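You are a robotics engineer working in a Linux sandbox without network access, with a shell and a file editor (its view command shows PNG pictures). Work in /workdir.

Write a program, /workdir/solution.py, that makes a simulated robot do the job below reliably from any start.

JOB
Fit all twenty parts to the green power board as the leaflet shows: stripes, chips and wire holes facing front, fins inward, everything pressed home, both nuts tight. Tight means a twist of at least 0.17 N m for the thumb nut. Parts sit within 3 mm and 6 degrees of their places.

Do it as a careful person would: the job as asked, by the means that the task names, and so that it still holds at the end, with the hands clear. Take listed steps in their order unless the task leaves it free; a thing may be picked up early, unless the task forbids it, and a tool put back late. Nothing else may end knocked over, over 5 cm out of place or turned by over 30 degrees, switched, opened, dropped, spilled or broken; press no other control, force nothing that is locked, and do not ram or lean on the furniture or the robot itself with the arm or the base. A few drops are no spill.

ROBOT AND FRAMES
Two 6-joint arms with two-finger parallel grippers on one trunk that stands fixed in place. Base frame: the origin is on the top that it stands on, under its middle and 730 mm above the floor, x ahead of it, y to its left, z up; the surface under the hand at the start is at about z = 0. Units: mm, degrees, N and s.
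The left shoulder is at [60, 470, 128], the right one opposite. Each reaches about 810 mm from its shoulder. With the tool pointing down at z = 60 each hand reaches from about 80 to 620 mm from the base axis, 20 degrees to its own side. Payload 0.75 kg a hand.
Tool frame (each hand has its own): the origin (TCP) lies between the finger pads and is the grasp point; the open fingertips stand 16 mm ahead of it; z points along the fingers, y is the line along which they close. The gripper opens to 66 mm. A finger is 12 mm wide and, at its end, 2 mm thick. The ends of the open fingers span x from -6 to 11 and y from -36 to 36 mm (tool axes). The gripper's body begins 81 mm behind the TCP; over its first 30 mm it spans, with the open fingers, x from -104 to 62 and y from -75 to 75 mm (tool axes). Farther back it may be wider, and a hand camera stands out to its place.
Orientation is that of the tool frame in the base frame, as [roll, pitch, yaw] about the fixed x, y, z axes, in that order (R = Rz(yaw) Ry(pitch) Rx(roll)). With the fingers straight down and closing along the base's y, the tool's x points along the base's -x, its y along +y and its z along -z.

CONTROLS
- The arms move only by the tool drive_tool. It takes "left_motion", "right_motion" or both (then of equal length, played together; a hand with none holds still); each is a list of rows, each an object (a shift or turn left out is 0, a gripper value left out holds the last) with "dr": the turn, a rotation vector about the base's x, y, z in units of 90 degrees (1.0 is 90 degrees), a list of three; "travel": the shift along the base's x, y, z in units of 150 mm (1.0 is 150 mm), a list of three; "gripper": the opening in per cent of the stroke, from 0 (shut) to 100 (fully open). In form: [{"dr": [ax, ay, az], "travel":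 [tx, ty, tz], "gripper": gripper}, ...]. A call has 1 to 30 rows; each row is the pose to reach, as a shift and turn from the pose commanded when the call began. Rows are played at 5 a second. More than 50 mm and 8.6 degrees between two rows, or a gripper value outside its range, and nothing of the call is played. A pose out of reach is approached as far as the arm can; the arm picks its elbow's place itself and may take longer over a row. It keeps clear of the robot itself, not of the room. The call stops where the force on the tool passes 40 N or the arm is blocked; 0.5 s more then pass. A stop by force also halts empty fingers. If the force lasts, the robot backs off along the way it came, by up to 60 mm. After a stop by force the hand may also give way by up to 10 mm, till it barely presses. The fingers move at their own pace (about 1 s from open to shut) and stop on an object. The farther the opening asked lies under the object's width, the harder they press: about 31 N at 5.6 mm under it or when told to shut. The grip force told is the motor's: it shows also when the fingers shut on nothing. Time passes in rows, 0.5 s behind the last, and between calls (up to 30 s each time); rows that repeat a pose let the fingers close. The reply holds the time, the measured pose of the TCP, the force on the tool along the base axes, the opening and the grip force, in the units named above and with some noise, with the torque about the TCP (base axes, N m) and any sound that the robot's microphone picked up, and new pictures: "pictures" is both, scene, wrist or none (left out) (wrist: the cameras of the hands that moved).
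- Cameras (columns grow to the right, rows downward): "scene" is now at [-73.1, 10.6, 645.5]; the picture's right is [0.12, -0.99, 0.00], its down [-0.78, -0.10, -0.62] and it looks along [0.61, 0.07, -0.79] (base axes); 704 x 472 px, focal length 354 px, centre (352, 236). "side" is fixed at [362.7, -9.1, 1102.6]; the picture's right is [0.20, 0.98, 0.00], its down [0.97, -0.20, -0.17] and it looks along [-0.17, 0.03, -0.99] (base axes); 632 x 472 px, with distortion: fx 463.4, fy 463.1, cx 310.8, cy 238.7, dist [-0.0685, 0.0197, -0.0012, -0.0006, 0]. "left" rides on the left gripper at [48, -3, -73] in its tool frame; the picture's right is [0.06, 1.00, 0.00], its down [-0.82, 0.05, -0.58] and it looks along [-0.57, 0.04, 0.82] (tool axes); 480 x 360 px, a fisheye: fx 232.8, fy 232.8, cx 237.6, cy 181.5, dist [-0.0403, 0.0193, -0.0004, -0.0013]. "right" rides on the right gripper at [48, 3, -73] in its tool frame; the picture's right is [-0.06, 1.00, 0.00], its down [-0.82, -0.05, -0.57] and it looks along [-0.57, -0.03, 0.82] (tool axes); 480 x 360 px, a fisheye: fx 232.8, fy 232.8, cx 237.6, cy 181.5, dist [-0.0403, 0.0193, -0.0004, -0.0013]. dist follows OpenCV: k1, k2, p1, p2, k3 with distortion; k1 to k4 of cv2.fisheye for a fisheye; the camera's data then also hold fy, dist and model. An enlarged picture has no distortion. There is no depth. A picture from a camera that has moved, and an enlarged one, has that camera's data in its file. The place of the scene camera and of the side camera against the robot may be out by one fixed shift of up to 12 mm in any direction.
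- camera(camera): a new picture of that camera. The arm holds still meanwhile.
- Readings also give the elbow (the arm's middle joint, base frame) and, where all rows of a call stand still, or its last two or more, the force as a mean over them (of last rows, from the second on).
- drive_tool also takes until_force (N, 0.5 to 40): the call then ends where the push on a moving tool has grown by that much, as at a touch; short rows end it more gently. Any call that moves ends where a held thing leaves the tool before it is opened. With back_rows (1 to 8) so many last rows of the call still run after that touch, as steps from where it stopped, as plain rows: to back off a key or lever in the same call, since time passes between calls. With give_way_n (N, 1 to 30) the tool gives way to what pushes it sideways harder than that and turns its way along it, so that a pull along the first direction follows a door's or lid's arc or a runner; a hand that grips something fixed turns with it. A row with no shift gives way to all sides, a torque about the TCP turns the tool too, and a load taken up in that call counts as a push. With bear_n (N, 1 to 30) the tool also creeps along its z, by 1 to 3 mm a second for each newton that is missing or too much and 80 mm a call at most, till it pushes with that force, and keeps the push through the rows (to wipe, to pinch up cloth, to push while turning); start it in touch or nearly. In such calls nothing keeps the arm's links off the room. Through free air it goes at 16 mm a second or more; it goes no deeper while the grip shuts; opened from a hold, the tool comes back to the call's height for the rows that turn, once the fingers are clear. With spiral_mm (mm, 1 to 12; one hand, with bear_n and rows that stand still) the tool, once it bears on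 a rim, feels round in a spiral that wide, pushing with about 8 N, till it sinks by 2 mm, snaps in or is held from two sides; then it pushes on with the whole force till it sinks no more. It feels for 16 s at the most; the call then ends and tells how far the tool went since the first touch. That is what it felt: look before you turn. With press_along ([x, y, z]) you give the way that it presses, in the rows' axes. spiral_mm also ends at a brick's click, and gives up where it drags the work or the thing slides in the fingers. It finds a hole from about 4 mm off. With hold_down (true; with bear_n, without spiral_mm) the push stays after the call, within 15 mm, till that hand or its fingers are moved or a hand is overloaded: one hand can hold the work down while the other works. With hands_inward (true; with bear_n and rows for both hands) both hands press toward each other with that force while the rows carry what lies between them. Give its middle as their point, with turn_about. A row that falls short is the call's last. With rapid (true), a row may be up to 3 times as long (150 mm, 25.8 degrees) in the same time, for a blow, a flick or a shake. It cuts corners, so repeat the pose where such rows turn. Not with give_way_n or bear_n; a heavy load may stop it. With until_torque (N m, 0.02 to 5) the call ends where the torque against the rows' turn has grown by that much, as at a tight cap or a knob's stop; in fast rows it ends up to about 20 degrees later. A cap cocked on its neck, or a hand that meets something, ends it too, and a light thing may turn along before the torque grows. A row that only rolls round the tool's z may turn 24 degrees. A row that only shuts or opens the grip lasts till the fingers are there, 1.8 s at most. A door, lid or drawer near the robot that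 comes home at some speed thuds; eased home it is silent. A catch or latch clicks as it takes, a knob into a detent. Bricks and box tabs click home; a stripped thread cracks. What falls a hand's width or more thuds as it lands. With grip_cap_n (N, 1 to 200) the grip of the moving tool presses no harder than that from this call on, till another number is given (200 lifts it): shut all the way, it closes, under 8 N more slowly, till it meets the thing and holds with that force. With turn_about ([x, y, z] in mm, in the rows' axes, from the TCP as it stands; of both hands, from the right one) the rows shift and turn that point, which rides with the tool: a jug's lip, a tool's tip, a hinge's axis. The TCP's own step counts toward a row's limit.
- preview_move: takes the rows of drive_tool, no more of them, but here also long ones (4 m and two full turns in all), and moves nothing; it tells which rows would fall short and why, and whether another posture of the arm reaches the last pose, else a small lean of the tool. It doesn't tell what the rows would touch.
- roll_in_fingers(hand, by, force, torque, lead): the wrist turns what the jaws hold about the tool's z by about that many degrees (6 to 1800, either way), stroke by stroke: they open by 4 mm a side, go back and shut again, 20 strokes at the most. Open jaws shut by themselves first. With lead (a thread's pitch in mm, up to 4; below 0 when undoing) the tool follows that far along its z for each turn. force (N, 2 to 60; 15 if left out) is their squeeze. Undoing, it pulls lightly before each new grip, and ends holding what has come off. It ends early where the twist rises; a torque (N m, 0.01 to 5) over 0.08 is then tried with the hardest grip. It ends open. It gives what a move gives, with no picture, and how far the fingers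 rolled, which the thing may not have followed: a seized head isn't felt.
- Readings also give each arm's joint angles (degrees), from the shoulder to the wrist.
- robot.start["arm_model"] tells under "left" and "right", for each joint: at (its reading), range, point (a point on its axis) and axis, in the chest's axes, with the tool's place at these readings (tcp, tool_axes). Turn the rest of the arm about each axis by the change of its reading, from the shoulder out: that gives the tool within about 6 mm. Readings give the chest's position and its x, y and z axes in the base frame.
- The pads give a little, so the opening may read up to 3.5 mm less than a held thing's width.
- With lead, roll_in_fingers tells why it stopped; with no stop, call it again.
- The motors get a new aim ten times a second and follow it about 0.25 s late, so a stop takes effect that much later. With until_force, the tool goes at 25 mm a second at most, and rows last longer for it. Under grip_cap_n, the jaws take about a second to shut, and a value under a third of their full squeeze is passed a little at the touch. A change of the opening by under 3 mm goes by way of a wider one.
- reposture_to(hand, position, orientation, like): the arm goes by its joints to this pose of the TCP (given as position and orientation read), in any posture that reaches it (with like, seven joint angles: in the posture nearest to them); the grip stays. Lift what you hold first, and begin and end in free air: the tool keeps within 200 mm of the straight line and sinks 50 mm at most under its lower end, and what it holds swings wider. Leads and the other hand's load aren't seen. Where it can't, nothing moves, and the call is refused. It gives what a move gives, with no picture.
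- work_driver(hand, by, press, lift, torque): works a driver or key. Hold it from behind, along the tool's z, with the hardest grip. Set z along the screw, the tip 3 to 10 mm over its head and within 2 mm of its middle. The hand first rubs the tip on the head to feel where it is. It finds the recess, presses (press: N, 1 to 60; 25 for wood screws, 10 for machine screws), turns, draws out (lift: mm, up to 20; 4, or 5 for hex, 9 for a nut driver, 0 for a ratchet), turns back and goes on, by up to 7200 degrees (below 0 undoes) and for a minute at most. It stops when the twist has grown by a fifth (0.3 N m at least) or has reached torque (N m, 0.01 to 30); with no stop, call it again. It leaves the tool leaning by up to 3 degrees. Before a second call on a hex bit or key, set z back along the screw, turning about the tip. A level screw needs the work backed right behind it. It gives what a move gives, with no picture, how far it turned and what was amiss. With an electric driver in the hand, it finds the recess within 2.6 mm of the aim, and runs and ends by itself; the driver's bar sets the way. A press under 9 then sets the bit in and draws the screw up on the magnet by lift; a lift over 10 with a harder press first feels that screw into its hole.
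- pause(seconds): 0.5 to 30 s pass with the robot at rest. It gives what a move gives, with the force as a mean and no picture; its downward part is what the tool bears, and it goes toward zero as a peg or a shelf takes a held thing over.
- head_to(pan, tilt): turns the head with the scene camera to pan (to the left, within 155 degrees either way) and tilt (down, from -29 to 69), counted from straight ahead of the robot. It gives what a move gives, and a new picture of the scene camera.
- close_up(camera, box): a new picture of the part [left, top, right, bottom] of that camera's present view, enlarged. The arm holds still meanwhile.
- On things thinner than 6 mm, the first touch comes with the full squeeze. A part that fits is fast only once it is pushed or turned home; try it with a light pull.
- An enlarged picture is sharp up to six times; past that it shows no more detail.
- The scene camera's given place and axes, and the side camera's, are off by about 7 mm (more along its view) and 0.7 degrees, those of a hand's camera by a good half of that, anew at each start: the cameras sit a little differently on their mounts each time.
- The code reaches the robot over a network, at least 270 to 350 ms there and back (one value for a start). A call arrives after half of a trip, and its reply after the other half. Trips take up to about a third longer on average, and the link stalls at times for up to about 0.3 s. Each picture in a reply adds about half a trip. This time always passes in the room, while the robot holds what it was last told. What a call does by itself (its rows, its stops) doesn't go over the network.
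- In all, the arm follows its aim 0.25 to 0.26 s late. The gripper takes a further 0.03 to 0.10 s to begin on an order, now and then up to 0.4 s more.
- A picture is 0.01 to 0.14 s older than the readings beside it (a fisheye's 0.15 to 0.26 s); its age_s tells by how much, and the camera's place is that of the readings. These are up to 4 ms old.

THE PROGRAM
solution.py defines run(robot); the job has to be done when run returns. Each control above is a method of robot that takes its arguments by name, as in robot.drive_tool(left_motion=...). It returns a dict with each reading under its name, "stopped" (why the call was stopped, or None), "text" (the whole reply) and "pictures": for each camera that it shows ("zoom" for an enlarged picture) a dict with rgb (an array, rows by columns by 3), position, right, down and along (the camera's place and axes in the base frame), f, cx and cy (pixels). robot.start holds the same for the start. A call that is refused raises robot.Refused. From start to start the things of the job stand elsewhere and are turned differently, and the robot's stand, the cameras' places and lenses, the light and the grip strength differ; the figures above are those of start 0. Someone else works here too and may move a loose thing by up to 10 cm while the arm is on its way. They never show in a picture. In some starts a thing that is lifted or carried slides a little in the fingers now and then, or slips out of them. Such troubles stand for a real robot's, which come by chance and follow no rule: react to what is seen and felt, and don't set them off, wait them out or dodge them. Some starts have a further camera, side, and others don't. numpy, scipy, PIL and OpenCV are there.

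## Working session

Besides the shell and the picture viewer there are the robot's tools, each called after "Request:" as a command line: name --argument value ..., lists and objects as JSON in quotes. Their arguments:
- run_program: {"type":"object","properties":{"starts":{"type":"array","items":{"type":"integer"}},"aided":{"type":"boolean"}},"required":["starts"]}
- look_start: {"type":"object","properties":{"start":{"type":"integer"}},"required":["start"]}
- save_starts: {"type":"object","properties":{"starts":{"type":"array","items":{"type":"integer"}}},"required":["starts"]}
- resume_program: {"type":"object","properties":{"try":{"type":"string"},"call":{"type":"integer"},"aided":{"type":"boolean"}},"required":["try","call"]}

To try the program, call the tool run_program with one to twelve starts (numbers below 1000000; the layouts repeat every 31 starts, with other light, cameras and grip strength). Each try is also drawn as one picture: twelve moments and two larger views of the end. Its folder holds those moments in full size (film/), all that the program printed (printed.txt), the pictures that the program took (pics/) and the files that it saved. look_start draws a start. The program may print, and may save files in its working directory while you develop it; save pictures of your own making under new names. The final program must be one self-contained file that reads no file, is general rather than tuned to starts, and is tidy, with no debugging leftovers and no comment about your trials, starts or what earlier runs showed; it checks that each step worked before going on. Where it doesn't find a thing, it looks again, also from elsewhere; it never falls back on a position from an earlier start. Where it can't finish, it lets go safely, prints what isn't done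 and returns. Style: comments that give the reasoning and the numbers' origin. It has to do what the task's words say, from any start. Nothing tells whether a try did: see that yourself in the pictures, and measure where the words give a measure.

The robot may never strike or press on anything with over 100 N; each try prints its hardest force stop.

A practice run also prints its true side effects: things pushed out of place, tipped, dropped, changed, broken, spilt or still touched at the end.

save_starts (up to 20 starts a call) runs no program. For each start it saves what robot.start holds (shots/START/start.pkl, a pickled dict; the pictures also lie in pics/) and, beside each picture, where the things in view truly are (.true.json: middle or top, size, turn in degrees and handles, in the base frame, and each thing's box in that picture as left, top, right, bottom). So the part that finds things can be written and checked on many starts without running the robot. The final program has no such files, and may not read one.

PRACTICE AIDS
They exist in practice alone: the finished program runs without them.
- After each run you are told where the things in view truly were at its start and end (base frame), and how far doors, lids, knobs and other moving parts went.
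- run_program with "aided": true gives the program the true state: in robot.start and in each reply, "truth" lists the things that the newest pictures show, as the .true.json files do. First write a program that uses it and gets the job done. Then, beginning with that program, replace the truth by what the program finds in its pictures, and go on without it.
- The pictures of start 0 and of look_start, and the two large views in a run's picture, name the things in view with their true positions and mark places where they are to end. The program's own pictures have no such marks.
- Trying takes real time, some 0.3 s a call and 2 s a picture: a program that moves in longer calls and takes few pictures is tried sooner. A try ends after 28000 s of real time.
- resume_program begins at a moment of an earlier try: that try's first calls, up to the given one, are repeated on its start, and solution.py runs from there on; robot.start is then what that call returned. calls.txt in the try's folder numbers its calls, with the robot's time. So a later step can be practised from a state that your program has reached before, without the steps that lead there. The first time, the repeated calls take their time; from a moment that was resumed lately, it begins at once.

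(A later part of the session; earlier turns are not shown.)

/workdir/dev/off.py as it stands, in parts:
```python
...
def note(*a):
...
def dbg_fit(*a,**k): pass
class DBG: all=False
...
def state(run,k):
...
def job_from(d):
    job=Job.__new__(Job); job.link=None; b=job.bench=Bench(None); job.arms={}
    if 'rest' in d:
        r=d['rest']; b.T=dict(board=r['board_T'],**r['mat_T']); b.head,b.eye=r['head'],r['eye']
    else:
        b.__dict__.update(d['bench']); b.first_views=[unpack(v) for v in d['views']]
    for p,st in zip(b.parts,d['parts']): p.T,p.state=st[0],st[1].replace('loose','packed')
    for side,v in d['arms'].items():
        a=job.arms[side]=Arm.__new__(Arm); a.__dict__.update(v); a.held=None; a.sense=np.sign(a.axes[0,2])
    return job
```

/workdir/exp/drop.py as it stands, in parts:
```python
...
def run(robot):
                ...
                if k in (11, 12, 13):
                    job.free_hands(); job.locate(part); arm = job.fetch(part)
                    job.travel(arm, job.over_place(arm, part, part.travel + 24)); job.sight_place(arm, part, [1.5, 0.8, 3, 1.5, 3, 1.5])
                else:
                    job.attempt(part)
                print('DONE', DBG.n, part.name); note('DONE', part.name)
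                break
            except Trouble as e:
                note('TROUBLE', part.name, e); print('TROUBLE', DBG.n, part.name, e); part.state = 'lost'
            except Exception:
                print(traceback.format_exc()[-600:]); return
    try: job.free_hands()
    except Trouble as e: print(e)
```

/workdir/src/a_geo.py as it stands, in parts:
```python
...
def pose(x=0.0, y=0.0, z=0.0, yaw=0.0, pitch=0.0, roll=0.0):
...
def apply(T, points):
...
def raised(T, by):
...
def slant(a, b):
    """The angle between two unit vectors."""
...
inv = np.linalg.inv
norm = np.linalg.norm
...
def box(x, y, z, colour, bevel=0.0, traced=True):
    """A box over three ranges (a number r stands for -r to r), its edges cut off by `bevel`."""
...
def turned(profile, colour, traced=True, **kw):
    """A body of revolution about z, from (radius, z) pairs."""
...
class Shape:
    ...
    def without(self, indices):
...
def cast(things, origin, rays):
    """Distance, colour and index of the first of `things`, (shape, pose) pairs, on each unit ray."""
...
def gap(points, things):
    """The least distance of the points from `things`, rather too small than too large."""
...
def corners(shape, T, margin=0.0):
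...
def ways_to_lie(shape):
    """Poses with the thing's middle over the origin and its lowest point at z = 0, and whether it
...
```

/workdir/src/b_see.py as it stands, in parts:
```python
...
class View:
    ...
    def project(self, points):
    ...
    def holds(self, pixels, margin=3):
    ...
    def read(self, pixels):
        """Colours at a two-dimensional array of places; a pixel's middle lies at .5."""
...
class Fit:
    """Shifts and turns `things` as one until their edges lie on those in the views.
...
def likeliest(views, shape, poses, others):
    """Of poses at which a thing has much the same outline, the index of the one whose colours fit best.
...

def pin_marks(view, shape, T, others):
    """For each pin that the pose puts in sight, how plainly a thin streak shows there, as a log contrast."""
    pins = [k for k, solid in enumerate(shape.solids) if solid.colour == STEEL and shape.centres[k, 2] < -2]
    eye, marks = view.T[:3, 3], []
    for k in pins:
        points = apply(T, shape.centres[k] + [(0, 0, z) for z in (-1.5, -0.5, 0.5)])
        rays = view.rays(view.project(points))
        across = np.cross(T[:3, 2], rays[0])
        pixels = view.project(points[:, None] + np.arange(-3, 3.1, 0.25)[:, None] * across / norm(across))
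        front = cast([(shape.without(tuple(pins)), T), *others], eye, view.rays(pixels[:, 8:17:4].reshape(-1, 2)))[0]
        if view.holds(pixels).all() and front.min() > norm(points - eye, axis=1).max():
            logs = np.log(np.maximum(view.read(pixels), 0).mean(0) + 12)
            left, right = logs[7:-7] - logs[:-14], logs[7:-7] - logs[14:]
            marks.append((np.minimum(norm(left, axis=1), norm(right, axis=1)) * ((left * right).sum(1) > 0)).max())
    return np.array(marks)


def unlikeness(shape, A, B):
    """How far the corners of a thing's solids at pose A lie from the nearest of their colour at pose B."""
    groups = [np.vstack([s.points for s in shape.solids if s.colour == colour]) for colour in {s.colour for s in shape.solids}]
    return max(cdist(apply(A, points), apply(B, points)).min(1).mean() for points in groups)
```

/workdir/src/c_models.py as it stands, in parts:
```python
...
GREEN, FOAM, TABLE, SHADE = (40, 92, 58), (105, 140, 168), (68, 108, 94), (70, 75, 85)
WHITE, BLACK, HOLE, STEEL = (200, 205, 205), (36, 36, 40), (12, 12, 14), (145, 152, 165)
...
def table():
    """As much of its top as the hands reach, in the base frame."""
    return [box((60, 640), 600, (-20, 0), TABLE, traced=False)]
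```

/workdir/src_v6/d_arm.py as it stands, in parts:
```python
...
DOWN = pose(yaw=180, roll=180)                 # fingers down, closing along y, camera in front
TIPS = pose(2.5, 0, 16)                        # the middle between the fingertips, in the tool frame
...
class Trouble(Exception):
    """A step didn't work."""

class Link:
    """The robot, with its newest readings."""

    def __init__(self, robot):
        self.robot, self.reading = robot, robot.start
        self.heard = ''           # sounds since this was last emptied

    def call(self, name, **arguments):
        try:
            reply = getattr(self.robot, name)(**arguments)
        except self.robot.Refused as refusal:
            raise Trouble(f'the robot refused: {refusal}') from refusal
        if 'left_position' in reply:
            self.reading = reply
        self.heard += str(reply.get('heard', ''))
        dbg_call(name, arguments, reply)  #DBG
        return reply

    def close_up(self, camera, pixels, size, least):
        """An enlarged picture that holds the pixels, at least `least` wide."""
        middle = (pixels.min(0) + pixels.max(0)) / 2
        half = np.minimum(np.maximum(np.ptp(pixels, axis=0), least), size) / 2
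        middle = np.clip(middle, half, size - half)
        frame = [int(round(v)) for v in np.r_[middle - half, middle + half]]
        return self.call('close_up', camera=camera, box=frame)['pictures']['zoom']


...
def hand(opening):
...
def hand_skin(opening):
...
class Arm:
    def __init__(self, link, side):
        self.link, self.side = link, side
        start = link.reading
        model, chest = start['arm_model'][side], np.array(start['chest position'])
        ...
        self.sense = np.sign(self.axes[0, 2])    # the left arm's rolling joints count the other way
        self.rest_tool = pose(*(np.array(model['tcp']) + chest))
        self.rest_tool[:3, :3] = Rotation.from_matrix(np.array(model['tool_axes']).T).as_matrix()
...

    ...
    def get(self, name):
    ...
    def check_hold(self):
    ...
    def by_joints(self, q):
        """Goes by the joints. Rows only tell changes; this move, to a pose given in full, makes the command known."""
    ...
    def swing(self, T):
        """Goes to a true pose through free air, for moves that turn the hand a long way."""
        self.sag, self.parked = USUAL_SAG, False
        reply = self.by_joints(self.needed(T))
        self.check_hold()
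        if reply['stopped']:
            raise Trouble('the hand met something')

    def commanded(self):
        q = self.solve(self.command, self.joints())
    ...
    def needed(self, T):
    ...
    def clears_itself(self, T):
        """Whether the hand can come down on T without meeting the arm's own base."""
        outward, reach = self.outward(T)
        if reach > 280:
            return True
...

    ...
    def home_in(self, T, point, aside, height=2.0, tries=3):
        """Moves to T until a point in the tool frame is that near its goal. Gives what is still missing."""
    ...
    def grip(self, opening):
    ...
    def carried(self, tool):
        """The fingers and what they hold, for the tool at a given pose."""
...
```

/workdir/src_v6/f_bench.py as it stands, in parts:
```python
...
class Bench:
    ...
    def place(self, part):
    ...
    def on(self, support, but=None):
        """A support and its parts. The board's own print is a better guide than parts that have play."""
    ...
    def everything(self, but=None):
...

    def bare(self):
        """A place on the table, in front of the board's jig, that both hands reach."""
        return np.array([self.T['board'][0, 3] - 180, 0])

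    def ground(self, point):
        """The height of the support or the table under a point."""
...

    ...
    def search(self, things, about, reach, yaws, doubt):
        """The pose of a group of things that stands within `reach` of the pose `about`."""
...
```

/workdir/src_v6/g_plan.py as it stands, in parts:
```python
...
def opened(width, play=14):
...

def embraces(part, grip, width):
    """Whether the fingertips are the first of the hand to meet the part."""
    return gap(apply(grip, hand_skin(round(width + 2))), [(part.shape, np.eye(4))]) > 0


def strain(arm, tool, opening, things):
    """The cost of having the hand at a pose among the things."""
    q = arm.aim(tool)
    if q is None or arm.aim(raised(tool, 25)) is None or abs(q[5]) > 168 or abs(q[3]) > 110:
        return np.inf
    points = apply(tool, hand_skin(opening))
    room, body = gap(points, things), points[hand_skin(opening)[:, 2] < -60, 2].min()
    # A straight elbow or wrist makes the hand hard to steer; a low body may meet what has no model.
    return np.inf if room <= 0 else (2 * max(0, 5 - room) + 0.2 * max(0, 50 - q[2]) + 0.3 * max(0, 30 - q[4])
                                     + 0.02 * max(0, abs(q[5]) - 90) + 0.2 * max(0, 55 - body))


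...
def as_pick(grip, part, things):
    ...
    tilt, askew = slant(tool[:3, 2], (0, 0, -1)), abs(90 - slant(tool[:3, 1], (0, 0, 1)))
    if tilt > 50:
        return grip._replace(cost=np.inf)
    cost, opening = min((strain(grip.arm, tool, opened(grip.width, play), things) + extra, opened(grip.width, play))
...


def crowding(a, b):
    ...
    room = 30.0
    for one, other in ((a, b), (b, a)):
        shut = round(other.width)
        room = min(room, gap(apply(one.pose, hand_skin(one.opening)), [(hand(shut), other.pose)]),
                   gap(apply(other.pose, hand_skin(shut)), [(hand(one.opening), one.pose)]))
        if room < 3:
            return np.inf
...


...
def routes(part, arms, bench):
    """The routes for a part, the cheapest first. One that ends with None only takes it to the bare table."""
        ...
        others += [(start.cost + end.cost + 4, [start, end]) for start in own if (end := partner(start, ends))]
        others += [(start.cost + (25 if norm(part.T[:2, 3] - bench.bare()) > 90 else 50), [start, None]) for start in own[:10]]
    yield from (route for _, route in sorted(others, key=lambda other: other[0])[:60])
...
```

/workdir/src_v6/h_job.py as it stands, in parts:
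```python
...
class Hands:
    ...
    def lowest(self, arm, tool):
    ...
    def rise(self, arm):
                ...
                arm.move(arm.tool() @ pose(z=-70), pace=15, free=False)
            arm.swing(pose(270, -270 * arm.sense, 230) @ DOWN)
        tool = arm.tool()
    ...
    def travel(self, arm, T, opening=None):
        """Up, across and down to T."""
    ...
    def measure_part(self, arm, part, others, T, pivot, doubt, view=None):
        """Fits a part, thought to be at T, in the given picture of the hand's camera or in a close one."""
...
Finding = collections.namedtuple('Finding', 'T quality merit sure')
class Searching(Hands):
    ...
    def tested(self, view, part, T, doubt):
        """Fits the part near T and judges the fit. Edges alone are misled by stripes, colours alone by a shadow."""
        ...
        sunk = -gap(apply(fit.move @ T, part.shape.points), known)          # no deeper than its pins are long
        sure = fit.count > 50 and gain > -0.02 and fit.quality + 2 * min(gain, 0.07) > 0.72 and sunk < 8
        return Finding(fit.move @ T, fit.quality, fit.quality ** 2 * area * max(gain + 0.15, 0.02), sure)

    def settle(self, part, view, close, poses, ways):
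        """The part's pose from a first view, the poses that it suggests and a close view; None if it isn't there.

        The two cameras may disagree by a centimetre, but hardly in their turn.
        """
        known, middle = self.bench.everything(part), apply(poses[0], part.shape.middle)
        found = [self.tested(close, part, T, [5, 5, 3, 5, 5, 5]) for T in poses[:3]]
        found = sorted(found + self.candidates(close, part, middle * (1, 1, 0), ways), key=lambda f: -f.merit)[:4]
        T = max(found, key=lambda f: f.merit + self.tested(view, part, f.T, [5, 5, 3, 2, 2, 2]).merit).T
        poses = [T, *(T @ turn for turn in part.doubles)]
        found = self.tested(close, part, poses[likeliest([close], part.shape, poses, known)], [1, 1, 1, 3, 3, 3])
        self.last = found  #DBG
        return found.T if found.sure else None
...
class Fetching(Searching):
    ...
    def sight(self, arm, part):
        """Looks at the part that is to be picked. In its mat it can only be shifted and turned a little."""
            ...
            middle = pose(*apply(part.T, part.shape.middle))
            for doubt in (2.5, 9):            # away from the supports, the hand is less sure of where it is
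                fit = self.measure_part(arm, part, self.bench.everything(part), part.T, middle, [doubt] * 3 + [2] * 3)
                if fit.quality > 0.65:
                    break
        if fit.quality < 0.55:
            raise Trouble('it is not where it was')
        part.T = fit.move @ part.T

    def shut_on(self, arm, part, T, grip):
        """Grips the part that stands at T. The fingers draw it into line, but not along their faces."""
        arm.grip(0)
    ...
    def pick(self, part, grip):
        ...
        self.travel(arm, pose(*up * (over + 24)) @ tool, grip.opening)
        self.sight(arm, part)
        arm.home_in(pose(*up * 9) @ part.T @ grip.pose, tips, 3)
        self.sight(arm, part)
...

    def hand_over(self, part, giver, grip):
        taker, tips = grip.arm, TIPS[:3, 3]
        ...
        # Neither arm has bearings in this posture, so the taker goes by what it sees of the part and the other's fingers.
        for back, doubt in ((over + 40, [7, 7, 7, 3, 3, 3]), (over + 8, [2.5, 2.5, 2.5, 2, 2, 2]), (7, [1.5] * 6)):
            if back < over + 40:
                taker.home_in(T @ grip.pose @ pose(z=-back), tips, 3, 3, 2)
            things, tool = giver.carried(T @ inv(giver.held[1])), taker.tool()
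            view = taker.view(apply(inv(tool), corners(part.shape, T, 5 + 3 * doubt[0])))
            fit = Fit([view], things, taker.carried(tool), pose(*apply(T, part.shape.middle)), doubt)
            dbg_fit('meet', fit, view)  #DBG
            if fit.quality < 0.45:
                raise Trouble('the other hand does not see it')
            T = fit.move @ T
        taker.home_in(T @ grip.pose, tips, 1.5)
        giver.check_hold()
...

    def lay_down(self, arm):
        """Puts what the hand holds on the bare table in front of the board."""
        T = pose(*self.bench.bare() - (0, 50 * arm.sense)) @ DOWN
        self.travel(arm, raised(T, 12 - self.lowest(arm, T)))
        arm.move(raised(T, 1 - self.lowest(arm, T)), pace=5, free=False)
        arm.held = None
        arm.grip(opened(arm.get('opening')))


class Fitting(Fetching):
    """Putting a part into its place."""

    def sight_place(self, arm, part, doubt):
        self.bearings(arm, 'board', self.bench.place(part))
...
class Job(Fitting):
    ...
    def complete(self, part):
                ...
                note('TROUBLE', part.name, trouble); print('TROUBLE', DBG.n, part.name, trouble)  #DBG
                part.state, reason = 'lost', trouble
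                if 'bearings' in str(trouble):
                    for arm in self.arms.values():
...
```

View /workdir/tmp/m.png

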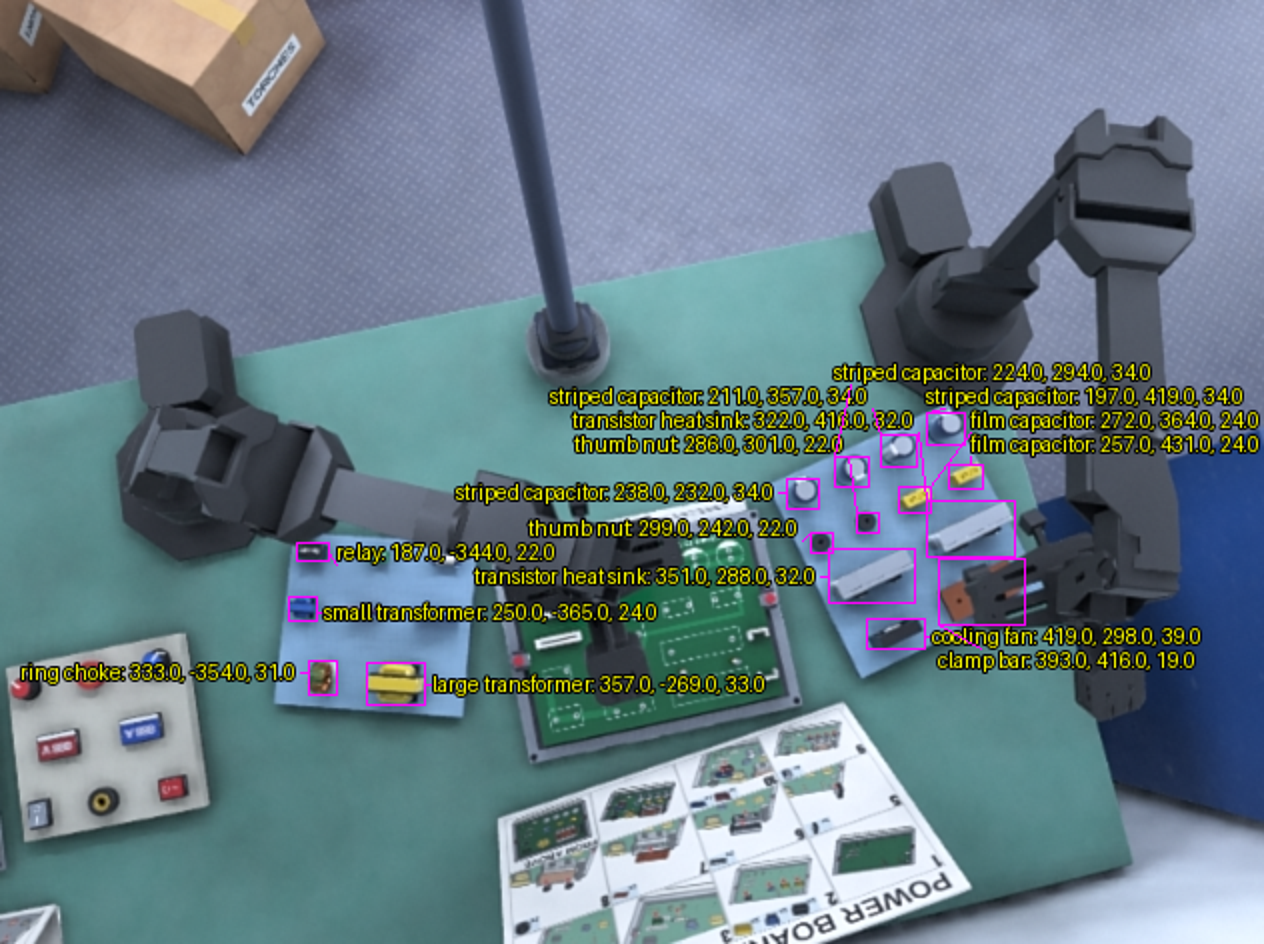

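```bash
cd /workdir; python - <<'E'
def edit(f,*pairs):
    s=open(f).read()
    for a,b in pairs:
        assert s.count(a)==1,(f,a)
        s=s.replace(a,b)
    open(f,'w').write(s)
def between(f,a,b,new):
    s=open(f).read(); i=s.index(a); j=s.index(b,i); open(f,'w').write(s[:i]+new+s[j:])
open('dev/ed.py','w').write('''def edit(f,*pairs):
    s=open(f).read()
    for a,b in pairs:
        assert s.count(a)==1,(f,a,s.count(a))
        s=s.replace(a,b)
    open(f,'w').write(s)
def between(f,a,b,new):
    s=open(f).read(); i=s.index(a); j=s.index(b,i); open(f,'w').write(s[:i]+new+s[j:])
''')
edit('src/c_models.py',('''    """As much of its top as the hands reach, in the base frame."""
    return [box((60, 640), 600, (-20, 0), TABLE, traced=False)]''','''    """As much of its top as the hands reach, and the foot of the robot's mast, in the base frame."""
    return [box((40, 640), 600, (-20, 0), TABLE, traced=False),
            turned([(56, 0), (56, 20), (35, 150)], SHADE, traced=False, sides=16)]'''))
between('src/g_plan.py','def embraces','def strain','''def embraces(part, grip, width):
    """Whether the fingertips are the first of the hand to meet the part, and meet it where it is that wide."""
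    things, span = [(part.shape, np.eye(4))], 2000.0
    for side in (-1, 1):
        origin = apply(grip @ TIPS, (0, 1000 * side, 0))
        rays = apply(grip @ TIPS, [(0, 0, -back) for back in (0, 3, 6, 12)]) - origin
        span = span - cast(things, origin, rays / norm(rays, axis=1)[:, None])[0]
    return span.max() > 0.85 * width - 0.5 and gap(apply(grip, hand_skin(round(width + 2))), things) > 0


''')
edit('src/g_plan.py',
("""(2 * max(0, 5 - room) + 0.2 * max(0, 50 - q[2]) + 0.3 * max(0, 30 - q[4])
                                     + 0.02 * max(0, abs(q[5]) - 90) + 0.2 * max(0, 55 - body))""",
"""(2 * max(0, 5 - room) + 0.2 * max(0, 50 - q[2]) + 0.6 * max(0, 38 - q[2])
                                     + 0.3 * max(0, 30 - q[4]) + 0.02 * max(0, abs(q[5]) - 90) + 0.2 * max(0, 55 - body))"""),
("""    if tilt > 50:
""","""    if tilt > 50 or gap(apply(tool, hand_skin(round(grip.width + 2))), things) <= 0:          # nothing else may be pinched
"""),
("""    for one, other in ((a, b), (b, a)):
        shut = round(other.width)
        room = min(room, gap(apply(one.pose, hand_skin(one.opening)), [(hand(shut), other.pose)]),
                   gap(apply(other.pose, hand_skin(shut)), [(hand(one.opening), one.pose)]))
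""","""    for one, other, opening in ((a, b, round(a.width)), (a, b, a.opening), (b, a, b.opening)):
        shut = round(other.width)
        room = min(room, gap(apply(one.pose, hand_skin(opening)), [(hand(shut), other.pose)]),
                   gap(apply(other.pose, hand_skin(shut)), [(hand(opening), one.pose)]))
"""),
("""(25 if norm(part.T[:2, 3] - bench.bare()) > 90 else 50)""","""(25 if cdist([part.T[:2, 3]], bench.bare()).min() > 50 else 50)"""))
between('src/f_bench.py','    def bare(self)','    def ground','''    def bare(self):
        """Places on the table, in front of the board's jig and beside the mast, that both hands reach."""
        return [(self.T['board'][0, 3] - 185, y) for y in (-130, -80, 80, 130)]

''')
edit('src/d_arm.py',
('''class Link:''','''class Mistaken(Trouble):
    """A part lies otherwise than was thought, and now it is known how."""


class Link:'''),
('''        """Whether the hand can come down on T without meeting the arm's own base."""
        outward, reach = self.outward(T)
        if reach > 280:''','''        """Whether the hand can come down on T without meeting the arm's own base or the mast."""
        outward, reach = self.outward(T)
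        if reach > 280 and norm(T[:2, 3]) > 210:'''),
('''        reply = self.by_joints(self.needed(T))
        self.check_hold()''','''        try:
            reply = self.by_joints(self.needed(T))
        except Trouble:               # the robot finds its way more easily from there
            self.by_joints(self.needed(self.ready))
            reply = self.by_joints(self.needed(T))
        self.check_hold()'''),
('''        self.rest_tool = pose(''','''        self.ready = pose(270, -270 * self.sense, 230) @ DOWN        # in free air, on the way to everything
        self.rest_tool = pose('''))
between('src/b_see.py','def pin_marks','def unlikeness','''def pins_seen(view, shape, T, others):
    """From 1 if thin streaks show where the pose puts pins in sight, to -1 if none does; 0 if that can't be told.

    A pin stands out from both its sides by 0.3 to 1.2 in log colour, plain ground by less than 0.15.
    """
    pins = tuple(k for k, solid in enumerate(shape.solids) if solid.colour == STEEL and shape.centres[k, 2] < -2)
    eye, marks = view.T[:3, 3], []
    for k in pins:
        points = apply(T, shape.centres[k] + [(0, 0, z) for z in (-1.5, -0.5, 0.5)])
        across = np.cross(T[:3, 2], points[0] - eye)
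        pixels = view.project(points[:, None] + np.arange(-3, 3.1, 0.25)[:, None] * across / norm(across))
        front, ground, _ = cast([(shape.without(pins), T), *others], eye, view.rays(pixels[:, 4:21:2].reshape(-1, 2)))
        if view.holds(pixels).all() and front.min() > norm(points - eye, axis=1).max() and not np.ptp(ground, axis=0).any():
            logs = np.log(np.maximum(view.read(pixels), 0).mean(0) + 12)
            left, right = logs[7:-7] - logs[:-14], logs[7:-7] - logs[14:]
            marks.append((np.minimum(norm(left, axis=1), norm(right, axis=1)) * ((left * right).sum(1) > 0)).max())
    signs = np.clip((np.array(marks or [0.2]) - 0.2) / 0.15, -1, 1)
    return 0.7 * signs.max() + 0.3 * signs.mean()


''')
edit('src/h_job.py',
("arm.swing(pose(270, -270 * arm.sense, 230) @ DOWN)","arm.swing(arm.ready)"),
("""        sure = fit.count > 50 and gain > -0.02 and fit.quality + 2 * min(gain, 0.07) > 0.72 and sunk < 8
        return Finding(fit.move @ T, fit.quality, fit.quality ** 2 * area * max(gain + 0.15, 0.02), sure)
""","""        sure = fit.count > 50 and gain > -0.02 and fit.quality + 2 * min(gain, 0.07) > 0.72
        sure |= fit.count > 400 and fit.quality > 0.85                      # grey fins look much like the table
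        return Finding(fit.move @ T, fit.quality, fit.quality ** 2 * area * max(gain + 0.15, 0.02), sure and sunk < 8)

    def best_double(self, view, part, T):
        \"\"\"Which of a pose and its doubles the edges, then the pins and then the colours speak for: index and finding.\"\"\"
        known, poses = self.bench.everything(part), [T @ turn for turn in (np.eye(4), *part.doubles)]
        found = [self.tested(view, part, T, [1, 1, 1.5, 2, 2, 2]) for T in poses]
        pins = {k: pins_seen(view, part.shape, f.T, known) for k, f in enumerate(found)
                if f.quality > max(other.quality for other in found) - 0.12}
        left = [k for k in pins if pins[k] > max(pins.values()) - 0.4]
        note('  doubles', np.round([f.quality for f in found], 2), {k: round(float(v), 1) for k, v in pins.items()})  #DBG
        best = left[likeliest([view], part.shape, [poses[k] for k in left], known)]
        return best, found[best]
"""),
("""        known, middle = self.bench.everything(part), apply(poses[0], part.shape.middle)
        found = [self""","""        middle = apply(poses[0], part.shape.middle)
        found = [self"""),
("""        poses = [T, *(T @ turn for turn in part.doubles)]
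        found = self.tested(close, part, poses[likeliest([close], part.shape, poses, known)], [1, 1, 1, 3, 3, 3])
""","""        _, found = self.best_double(close, part, T)
"""),
("""            for doubt in (2.5, 9):            # away from the supports, the hand is less sure of where it is
                fit = self.measure_part(arm, part, self.bench.everything(part), part.T, middle, [doubt] * 3 + [2] * 3)
""","""            for doubt in (2.5, 9):            # away from the supports, the hand is less sure of where it is
                view = arm.view(apply(inv(arm.tool()), corners(part.shape, part.T, 2 * doubt)))
                fit = self.measure_part(arm, part, self.bench.everything(part), part.T, middle, [doubt] * 3 + [2] * 3, view)
"""),
("""        part.T = fit.move @ part.T

""","""        part.T = fit.move @ part.T
        return view

"""),
("""        self.sight(arm, part)
        arm.home_in(pose(*up * 9)""","""        view = self.sight(arm, part)
        if not packed and part.doubles:
            other, found = self.best_double(view, part, part.T)
            if other:
                part.T = found.T
                raise Mistaken('it lies another way round')
        arm.home_in(pose(*up * 9)"""),
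("""        for back, doubt in ((over + 40, [7, 7, 7, 3, 3, 3]), (over + 8, [2.5, 2.5, 2.5, 2, 2, 2]), (7, [1.5] * 6)):
            if back < over + 40:
                taker.home_in(T @ grip.pose @ pose(z=-back), tips, 3, 3, 2)
            things, tool = giver.carried(T @ inv(giver.held[1])), taker.tool()
            view = taker.view(apply(inv(tool), corners(part.shape, T, 5 + 3 * doubt[0])))
            fit = Fit([view], things, taker.carried(tool), pose(*apply(T, part.shape.middle)), doubt)
            dbg_fit('meet', fit, view)  #DBG
            if fit.quality < 0.45:
                raise Trouble('the other hand does not see it')
            T = fit.move @ T
""","""        T = self.sight_offer(part, giver, taker, T, 8)
        for back, doubt in ((over + 8, 2.5), (7, 1.5)):
            taker.home_in(T @ grip.pose @ pose(z=-back), tips, 3, 3, 2)
            T = self.sight_offer(part, giver, taker, T, doubt)
"""),
("""    def hand_over(self""","""    def sight_offer(self, part, giver, taker, T, doubt):
        \"\"\"Where the taker sees the offered part. The giver's fingers help to find it, but they bend.\"\"\"
        cover, middle = taker.carried(taker.tool()), pose(*apply(T, part.shape.middle))
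        for doubt in (doubt, 2.3 * doubt):
            view = taker.view(apply(inv(taker.tool()), corners(part.shape, T, 5 + 3 * doubt)))
            rough = Fit([view], giver.carried(T @ inv(giver.held[1])), cover, middle, [doubt] * 3 + [1.3 + doubt / 4] * 3)
            others, offered = giver.carried(rough.move @ T @ inv(giver.held[1]))
            fit = Fit([view], [offered], [others] + cover, rough.move @ middle, [1.2, 1.2, 1.2, 1.5, 1.5, 1.5])
            dbg_fit('meet', rough, view, np.r_[fit.quality, fit.step])  #DBG
            if fit.quality > 0.6 and rough.quality > 0.35 or rough.quality > 0.6:
                return fit.move @ rough.move @ T
        raise Trouble('the other hand does not see it')

    def hand_over(self"""),
("""                part.state, reason = 'lost', trouble
""","""                part.state, reason = 'stray' if isinstance(trouble, Mistaken) else 'lost', trouble
"""))
between('src/h_job.py','    def lay_down','        self.travel(arm, raised(T, 12','''    def lay_down(self, arm):
        """Puts what the hand holds on the bare table, if possible on a side that it rests on."""
        (shape, held), things = arm.held, self.bench.everything()
        spots = [pose(x, y, 0, yaw) for x, y in self.bench.bare() if y * arm.sense < 0 for yaw in range(0, 360, 30)]
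        ways = [way @ inv(held) for way, rests in ways_to_lie(shape) if rests and slant((way @ inv(held))[:3, 2], (0, 0, -1)) < 48]

        def cost(T):
            T = raised(T, 3 - self.lowest(arm, T))
            return (strain(arm, T, opened(arm.get('opening')), things) + 0.05 * slant(T[:3, 2], (0, 0, -1))
                    - 0.3 * gap(apply(T @ held, shape.points), things[:-1]))

        T = min((spot @ way for spot in spots for way in ways or [DOWN]), key=cost)
''')
edit('exp/drop.py',("part.name, e); part.state = 'lost'","part.name, e); part.state = 'stray' if isinstance(e, Mistaken) else 'lost'"))
edit('dev/off.py',("a.sense=np.sign(a.axes[0,2])","a.sense=np.sign(a.axes[0,2]); a.ready=pose(270,-270*a.sense,230)@DOWN"))
E
cd dev; cat > plan2.py <<'E'
from plan import *
import multiprocessing as mp
def one(s):
    run=f'036_start{s}'; old=[re.search(r'\((.*)\)',l).group(1).split(', ')[:2] for l in open(f'/workdir/runs/{run}/log.txt') if ' GRIP ' in l]
    job=job_from(state(run,9)); b=job.bench; out=[]; t=time.time()
    for p in b.parts: p.T,p.state=b.T[p.side]@p.rest,'packed'
    for k,p in enumerate(b.parts):
        r=next(routes(p,job.arms.values(),b),None)
        out.append(' '.join(map(tag,r)) if r else 'NONE'); p.T,p.state=b.place(p),'fitted'
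    print(s,'%.0fs'%(time.time()-t),'|'.join(out),'\n   old',' '.join(o[0][1]+o[1] for o in old),flush=True)
with mp.Pool(2) as p: p.map(one,range(31,43),1)
E
OMP_NUM_THREADS=1 OPENBLAS_NUM_THREADS=1 python plan2.py
```

```text
32 53s r0(0,0,z8)|r3(90,15,z11)|l0(0,0,z9)|l0(0,0,z9)|r0(0,0,z5)|r0(90,0,z-4)|r1(90,8,z10)|r2(90,22,z21)|l1(90,0,z24)|l0(-90,0,z24)|l0(90,0,z24)|l10(-90,0,z2)|l0(-45,0,z6)|l0(-45,0,z6)|l0(-90,0,z12)|l0(-90,0,z12)|l0(-90,0,z12)|l0(-90,0,z12)|r0(90,0,z20)|r0(90,0,z20) 
   old r0.0 r3.2 l0.0 l0.0 r0.0 r0.4 r0.8 r2.2 l0.6 l0.2 l0.3 l9.3 l0.0 l0.0 l0.0 l1.5 l0.0 l3.0 r0.4 r0.0
31 57s r0(0,0,z8)|r0(0,0,z11)|l0(0,0,z9)|l0(0,0,z9)|r0(0,0,z5)|r0(90,0,z-4)|r0(90,0,z10)|r1(90,8,z21)|l1(90,0,z24)|l0(-90,0,z24)|l1(90,0,z24)|l10(-90,0,z2)|l1(-45,0,z6)|l0(-45,0,z6)|l0(-90,0,z12)|l1(-90,0,z12)|l0(-90,0,z12)|l0(-90,0,z12)|r1(90,0,z20)|r0(90,0,z20) 
   old r0.0 r0.0 l0.0 l0.0 r0.0 r0.4 r0.0 r1.2 l0.8 l0.0 l0.8 l9.2 l0.6 l0.0 l0.0 l1.2 l0.0 l12.0 r1.2 r0.0
34 55s r0(0,0,z8)|r2(0,22,z11)|l0(0,0,z9)|l0(0,0,z9)|r0(0,0,z5)|r0(90,0,z-4)|r1(90,8,z10)|r2(90,22,z21)|l1(90,0,z24)|l0(-90,0,z24)|l0(90,0,z24)|l10(-90,0,z2)|l0(-45,0,z6)|l0(-45,0,z6)|l0(-90,0,z12)|l0(-90,0,z12)|l0(-90,0,z12)|l0(-90,0,z12)|r1(90,0,z20)|r0(90,0,z20) 
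   old r0.0 r2.2 l0.0 l0.0 r0.0 r0.4 r0.8 r2.2 l0.7 l0.1 l0.3 l9.3 l0.0 l0.0 l0.0 l1.1 l0.0 l0.4 r0.9 r0.0
33 63s r0(0,0,z8)|r0(0,0,z11)|l0(0,0,z9)|l0(0,0,z9)|r0(0,0,z5)|r0(90,0,z-4)|r0(90,0,z10)|r0(90,0,z21)|l1(90,0,z24)|l0(-90,0,z24)|l1(90,0,z24)|l10(-90,0,z2)|l0(-45,0,z6)|l0(-45,0,z6)|l0(-90,0,z12)|l1(-90,0,z12)|l0(-90,0,z12)|l0(-90,0,z12)|r1(90,0,z20)|r0(90,0,z20) 
   old r2.2 r0.0 l0.0 l0.0 r0.0 r0.4 r0.0 r0.0 l1.0 l0.0 l0.6 l9.2 l0.0 l0.0 l0.0 l0.8 l0.0 l0.0 r0.9 r0.0
36 57s r0(0,0,z8)|r3(0,22,z11)|l0(0,0,z9)|l0(0,0,z9)|r0(0,0,z5)|r0(90,0,z-4)|r1(90,8,z10)|r2(90,22,z21)|l1(90,0,z24)|l0(-90,0,z24)|l0(90,0,z24)|l10(-90,0,z2)|l0(-45,0,z6)|l0(-45,0,z6)|l0(-90,0,z12)|l1(-90,0,z12)|l0(-90,0,z12)|l0(-90,0,z12)|r1(90,0,z20)|r0(90,0,z20) 
   old r0.0 r2.5 l0.0 l0.0 r0.0 r0.4 r0.8 r2.2 l0.8 l0.0 l0.5 l9.2 l0.0 l0.0 l0.0 l1.2 l0.0 l0.2 r0.7 r0.0
35 63s r0(0,0,z8)|r0(0,0,z11)|l0(0,0,z9)|l0(0,0,z9)|r0(0,0,z5)|r0(90,0,z-4)|r0(90,0,z10)|r0(90,0,z21)|l1(90,0,z24)|l0(-90,0,z24)|l1(90,0,z24)|l10(-90,0,z2)|l0(-45,0,z6)|l0(-45,0,z6)|l0(-90,0,z12)|l1(-90,0,z12)|l0(-90,0,z12)|l0(-90,0,z12)|r1(90,0,z20)|r0(90,0,z20) 
   old r0.0 r0.0 l0.0 l0.0 r0.0 r0.4 r0.0 r0.0 l0.9 l1.0 l0.5 l9.2 l0.0 l0.0 l0.0 l0.7 l0.0 l1.5 r0.7 r0.0
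37 65s r0(0,0,z8)|r0(0,0,z11)|l0(0,0,z9)|l0(0,0,z9)|r0(0,0,z5)|r0(90,0,z-4)|r0(90,0,z10)|r0(90,0,z21)|l1(90,0,z24)|l0(-90,0,z24)|l1(90,0,z24)|l10(-90,0,z2)|l0(-45,0,z6)|l0(-45,0,z6)|l0(-90,0,z12)|l1(-90,0,z12)|l0(-90,0,z12)|l0(-90,0,z12)|r1(90,0,z20)|r0(90,0,z20) 
   old r0.0 r0.0 l0.0 l0.0 r0.0 r0.4 r4.8 l6.5 r0.0 r0.1 l0.9 l0.0 l0.7 l9.2 l0.0 l0.0 l0.0 l1.3 l0.0 l6.7 r1.0 r0.0
38 63s r0(0,0,z8)|r0(0,0,z11)|l0(0,0,z9)|l0(0,0,z9)|r0(0,0,z5)|r0(90,0,z-4)|r0(90,0,z10)|r0(90,0,z21)|l1(90,0,z24)|l0(-90,0,z24)|l1(90,0,z24)|l10(-90,0,z2)|l0(-45,0,z6)|l0(-45,0,z6)|l0(-90,0,z12)|l1(-90,0,z12)|l0(-90,0,z12)|l0(-90,0,z12)|r1(90,0,z20)|r0(90,0,z20) 
   old r0.0 r0.0 l0.0 l0.0 r0.0 r0.4 r0.0 r0.0 l1.0 l1.2 l0.6 l9.2 l0.0 l0.0 l0.0 l0.8 l0.0 l3.3 r0.7 r0.0
39 58s r0(0,0,z8)|r0(0,0,z11)|l0(0,0,z9)|l0(0,0,z9)|r0(0,0,z5)|r0(90,0,z-4)|r0(90,0,z10)|r1(90,8,z21)|l1(90,0,z24)|l0(-90,0,z24)|l1(90,0,z24)|l10(-90,0,z2)|l0(-45,0,z6)|l0(-45,0,z6)|l0(-90,0,z12)|l1(-90,0,z12)|l0(-90,0,z12)|l0(-90,0,z12)|r0(90,0,z20)|r0(90,0,z20) 
   old r0.0 r0.1 l0.0 l0.0 r0.0 r0.4 r0.0 r1.4 l0.9 l0.0 l0.8 l9.2 l0.2 l0.0 l0.0 l1.3 l0.0 l0.0 r0.2 r0.0
40 58s r0(0,0,z8)|r0(0,0,z11)|l0(0,0,z9)|l0(0,0,z9)|r0(0,0,z5)|r0(90,0,z-4)|r0(90,0,z10)|r2(90,15,z21)|l1(90,0,z24)|l0(-90,0,z24)|l1(90,0,z24)|l10(-90,0,z2)|l0(-45,0,z6)|l0(-45,0,z6)|l0(-90,0,z12)|l1(-90,0,z12)|l0(-90,0,z12)|l0(-90,0,z12)|r1(-90,0,z20)|r0(90,0,z20) 
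   old r0.0 r0.2 l0.0 l0.0 r0.0 r0.4 r0.0 r1.5 l0.9 l0.0 l0.8 l9.2 l0.6 l0.0 l0.0 l1.2 l0.0 l6.7 r1.2 r0.0
41 55s r0(0,0,z8)|r2(0,22,z11)|l0(0,0,z9)|l0(0,0,z9)|r0(0,0,z5)|r0(90,0,z-4)|r1(90,8,z10)|r2(90,22,z21)|l1(90,0,z24)|l0(-90,0,z24)|l0(90,0,z24)|l10(-90,0,z2)|l0(-45,0,z6)|l0(-45,0,z6)|l0(-90,0,z12)|l0(-90,0,z12)|l0(-90,0,z12)|l0(-90,0,z12)|r1(90,0,z20)|r0(90,0,z20) 
   old r0.0 r2.3 l0.0 l0.0 r0.0 r0.4 r0.8 r0.8 r2.2 l0.8 l0.0 l0.4 l9.2 l0.0 l0.0 l0.0 l0.4 l0.0 l0.2 r1.2 r0.0
42 59s r0(0,0,z8)|r0(0,0,z11)|l0(0,0,z9)|l0(0,0,z9)|r0(0,0,z5)|r0(90,0,z-4)|r0(90,0,z10)|r0(90,0,z21)|l1(90,0,z24)|l0(-90,0,z24)|l1(90,0,z24)|l10(-90,0,z2)|l0(-45,0,z6)|l0(-45,0,z6)|l0(-90,0,z12)|l1(-90,0,z12)|l0(-90,0,z12)|l0(-90,0,z12)|r1(90,0,z20)|r0(90,0,z20) 
   old r1.5 r0.0 l0.0 l0.0 r0.0 r0.4 r0.0 r0.1 l0.9 l1.2 l5.5 r16.9 l1.9 r5.2 l0.3 r5.0 r0.8
```

```bash
cd /workdir; ls; wc -l src/*.py exp/*.py build.py; cat build.py; cat exp/full.py; cat exp/drop.py
```

```text
build.py
dev
exp
mont.py
pics
runs
shots
solution.py
src
src_v1
src_v2
src_v3
src_v4
src_v5
src_v6
start0
tmp
   205 src/a_geo.py
   368 src/b_see.py
   208 src/c_models.py
   417 src/d_arm.py
   106 src/e_kit.py
   104 src/f_bench.py
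   135 src/g_plan.py
   623 src/h_job.py
    31 src/z_dbg.py
    35 exp/drop.py
    20 exp/e1.py
    32 exp/e10.py
    27 exp/e11.py
    28 exp/e12.py
    29 exp/e13.py
    36 exp/e14.py
    37 exp/e2.py
    25 exp/e3.py
    20 exp/e4.py
    22 exp/e5.py
    14 exp/e6.py
    33 exp/e7.py
    21 exp/e8.py
    11 exp/e9.py
    15 exp/full.py
    16 exp/nogrip.py
    17 exp/stair.py
    28 build.py
  2663 total
"""build.py [main file] [state file]: writes solution.py (dev build keeps #DBG lines)."""
import sys, re, json, pickle, base64, zlib, os
PV=json.load(open('/workdir/dev/params.json'))
def bake(s):
    def f(m):
        v=PV.get(m.group(1),float(m.group(2))); v=round(v,2); return str(int(v)) if v==int(v) else str(v)
    return re.sub(r"P\('([\w.]+)', (-?[\d.]+)\)",f,s)
main=sys.argv[1]
parts=[open(f'/workdir/src/{n}.py').read() for n in ('a_geo','b_see','c_models','d_arm','e_kit','f_bench','g_plan','h_job','z_dbg')]
s=bake('\n\n'.join(parts))
if len(sys.argv)>2:
    s+='''

def restore(robot):
    import base64, zlib
    d = _pk.loads(zlib.decompress(base64.b64decode(%r)))
    job = Job.__new__(Job); job.link = Link(robot); job.bench = Bench(job.link); job.bench.__dict__.update(d['bench'])
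    job.bench.first_views = [dbg_unpack(v) for v in d['views']]; job.arms = {}; DBG.n = d['n']; parts = job.bench.parts
    for p, st in zip(parts, d['parts']): p.T, p.state, p.tried, p.strayed = (*st, False)[:4]
    for side, v in d['arms'].items():
        a = job.arms[side] = Arm.__new__(Arm); a.__dict__.update(v); a.link = job.link
        h = d['held'][side]; a.held = h and (parts[h[0]].shape, h[1])
        if h: parts[h[0]].planned = inv(h[1])
    return job
''' % base64.b64encode(zlib.compress(open(sys.argv[2],'rb').read())).decode()
s+='\n\n'+open(main).read()
open('/workdir/solution.py','w').write(s)
compile(s,'solution.py','exec')
def run(robot):
    job = Job(robot)
    try:
        job.prepare()
        DBG.views = True  #DBG
        job.assemble()
    except Trouble as trouble:
        print('Stopped:', trouble)
    for _ in range(3):
        with contextlib.suppress(Trouble):
            job.free_hands()
            break
    dbg_fit('end', Fit([], [], [], np.eye(4), [1] * 6), job.bench.view(corners(job.bench.shapes['board'], job.bench.T['board'], 10)))  #DBG
    if job.undone():
        print('Not fitted:', ', '.join(part.name for part in job.undone()))
PLAN = {31: [(0, .5), (9, .3)], 32: [(8, .4), (6, .2)], 33: [(4, .5), (10, .5)], 34: [(11, .4), (7, .6)], 35: [(18, .4), (9, .7)], 36: [(12, .3), (3, .6)], 37: [(5, .3), (15, .7)], 38: [(19, .7), (10, 0)], 39: [(1, .7), (8, 0)], 40: [(6, .75), (0, 0)], 41: [(14, .3), (7, .3)], 42: [(9, .1), (4, .8)]}
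TRIES = 4


def run(robot):
    import traceback
    job = Job(robot); job.prepare(); DBG.views = True
    for k, share in PLAN[start_id(robot)]:
        part = job.bench.parts[k]
        try:
            arm = job.fetch(part)
            job.rise(arm)
            T = arm.tool(); way = np.r_[job.bench.place(part)[:2, 3] - T[:2, 3], 0]
            if share: arm.move(pose(*share * way) @ T)
            arm.held = None
            arm.move(pose(*(share * way + 70 * way / norm(way))) @ T, opening=66)
        except Trouble as e:
            note('TROUBLE before', e)
        part.state = 'lost'; note('DROPPED', part.name)
        job.free_hands(); dbg_state(f'dropped{k}', job)
        for attempt in range(TRIES):
            try:
                if k in (11, 12, 13):
                    job.free_hands(); job.locate(part); arm = job.fetch(part)
                    job.travel(arm, job.over_place(arm, part, part.travel + 24)); job.sight_place(arm, part, [1.5, 0.8, 3, 1.5, 3, 1.5])
                else:
                    job.attempt(part)
                print('DONE', DBG.n, part.name); note('DONE', part.name)
                break
            except Trouble as e:
                note('TROUBLE', part.name, e); print('TROUBLE', DBG.n, part.name, e); part.state = 'stray' if isinstance(e, Mistaken) else 'lost'
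            except Exception:
                print(traceback.format_exc()[-600:]); return
    try: job.free_hands()
    except Trouble as e: print(e)
```

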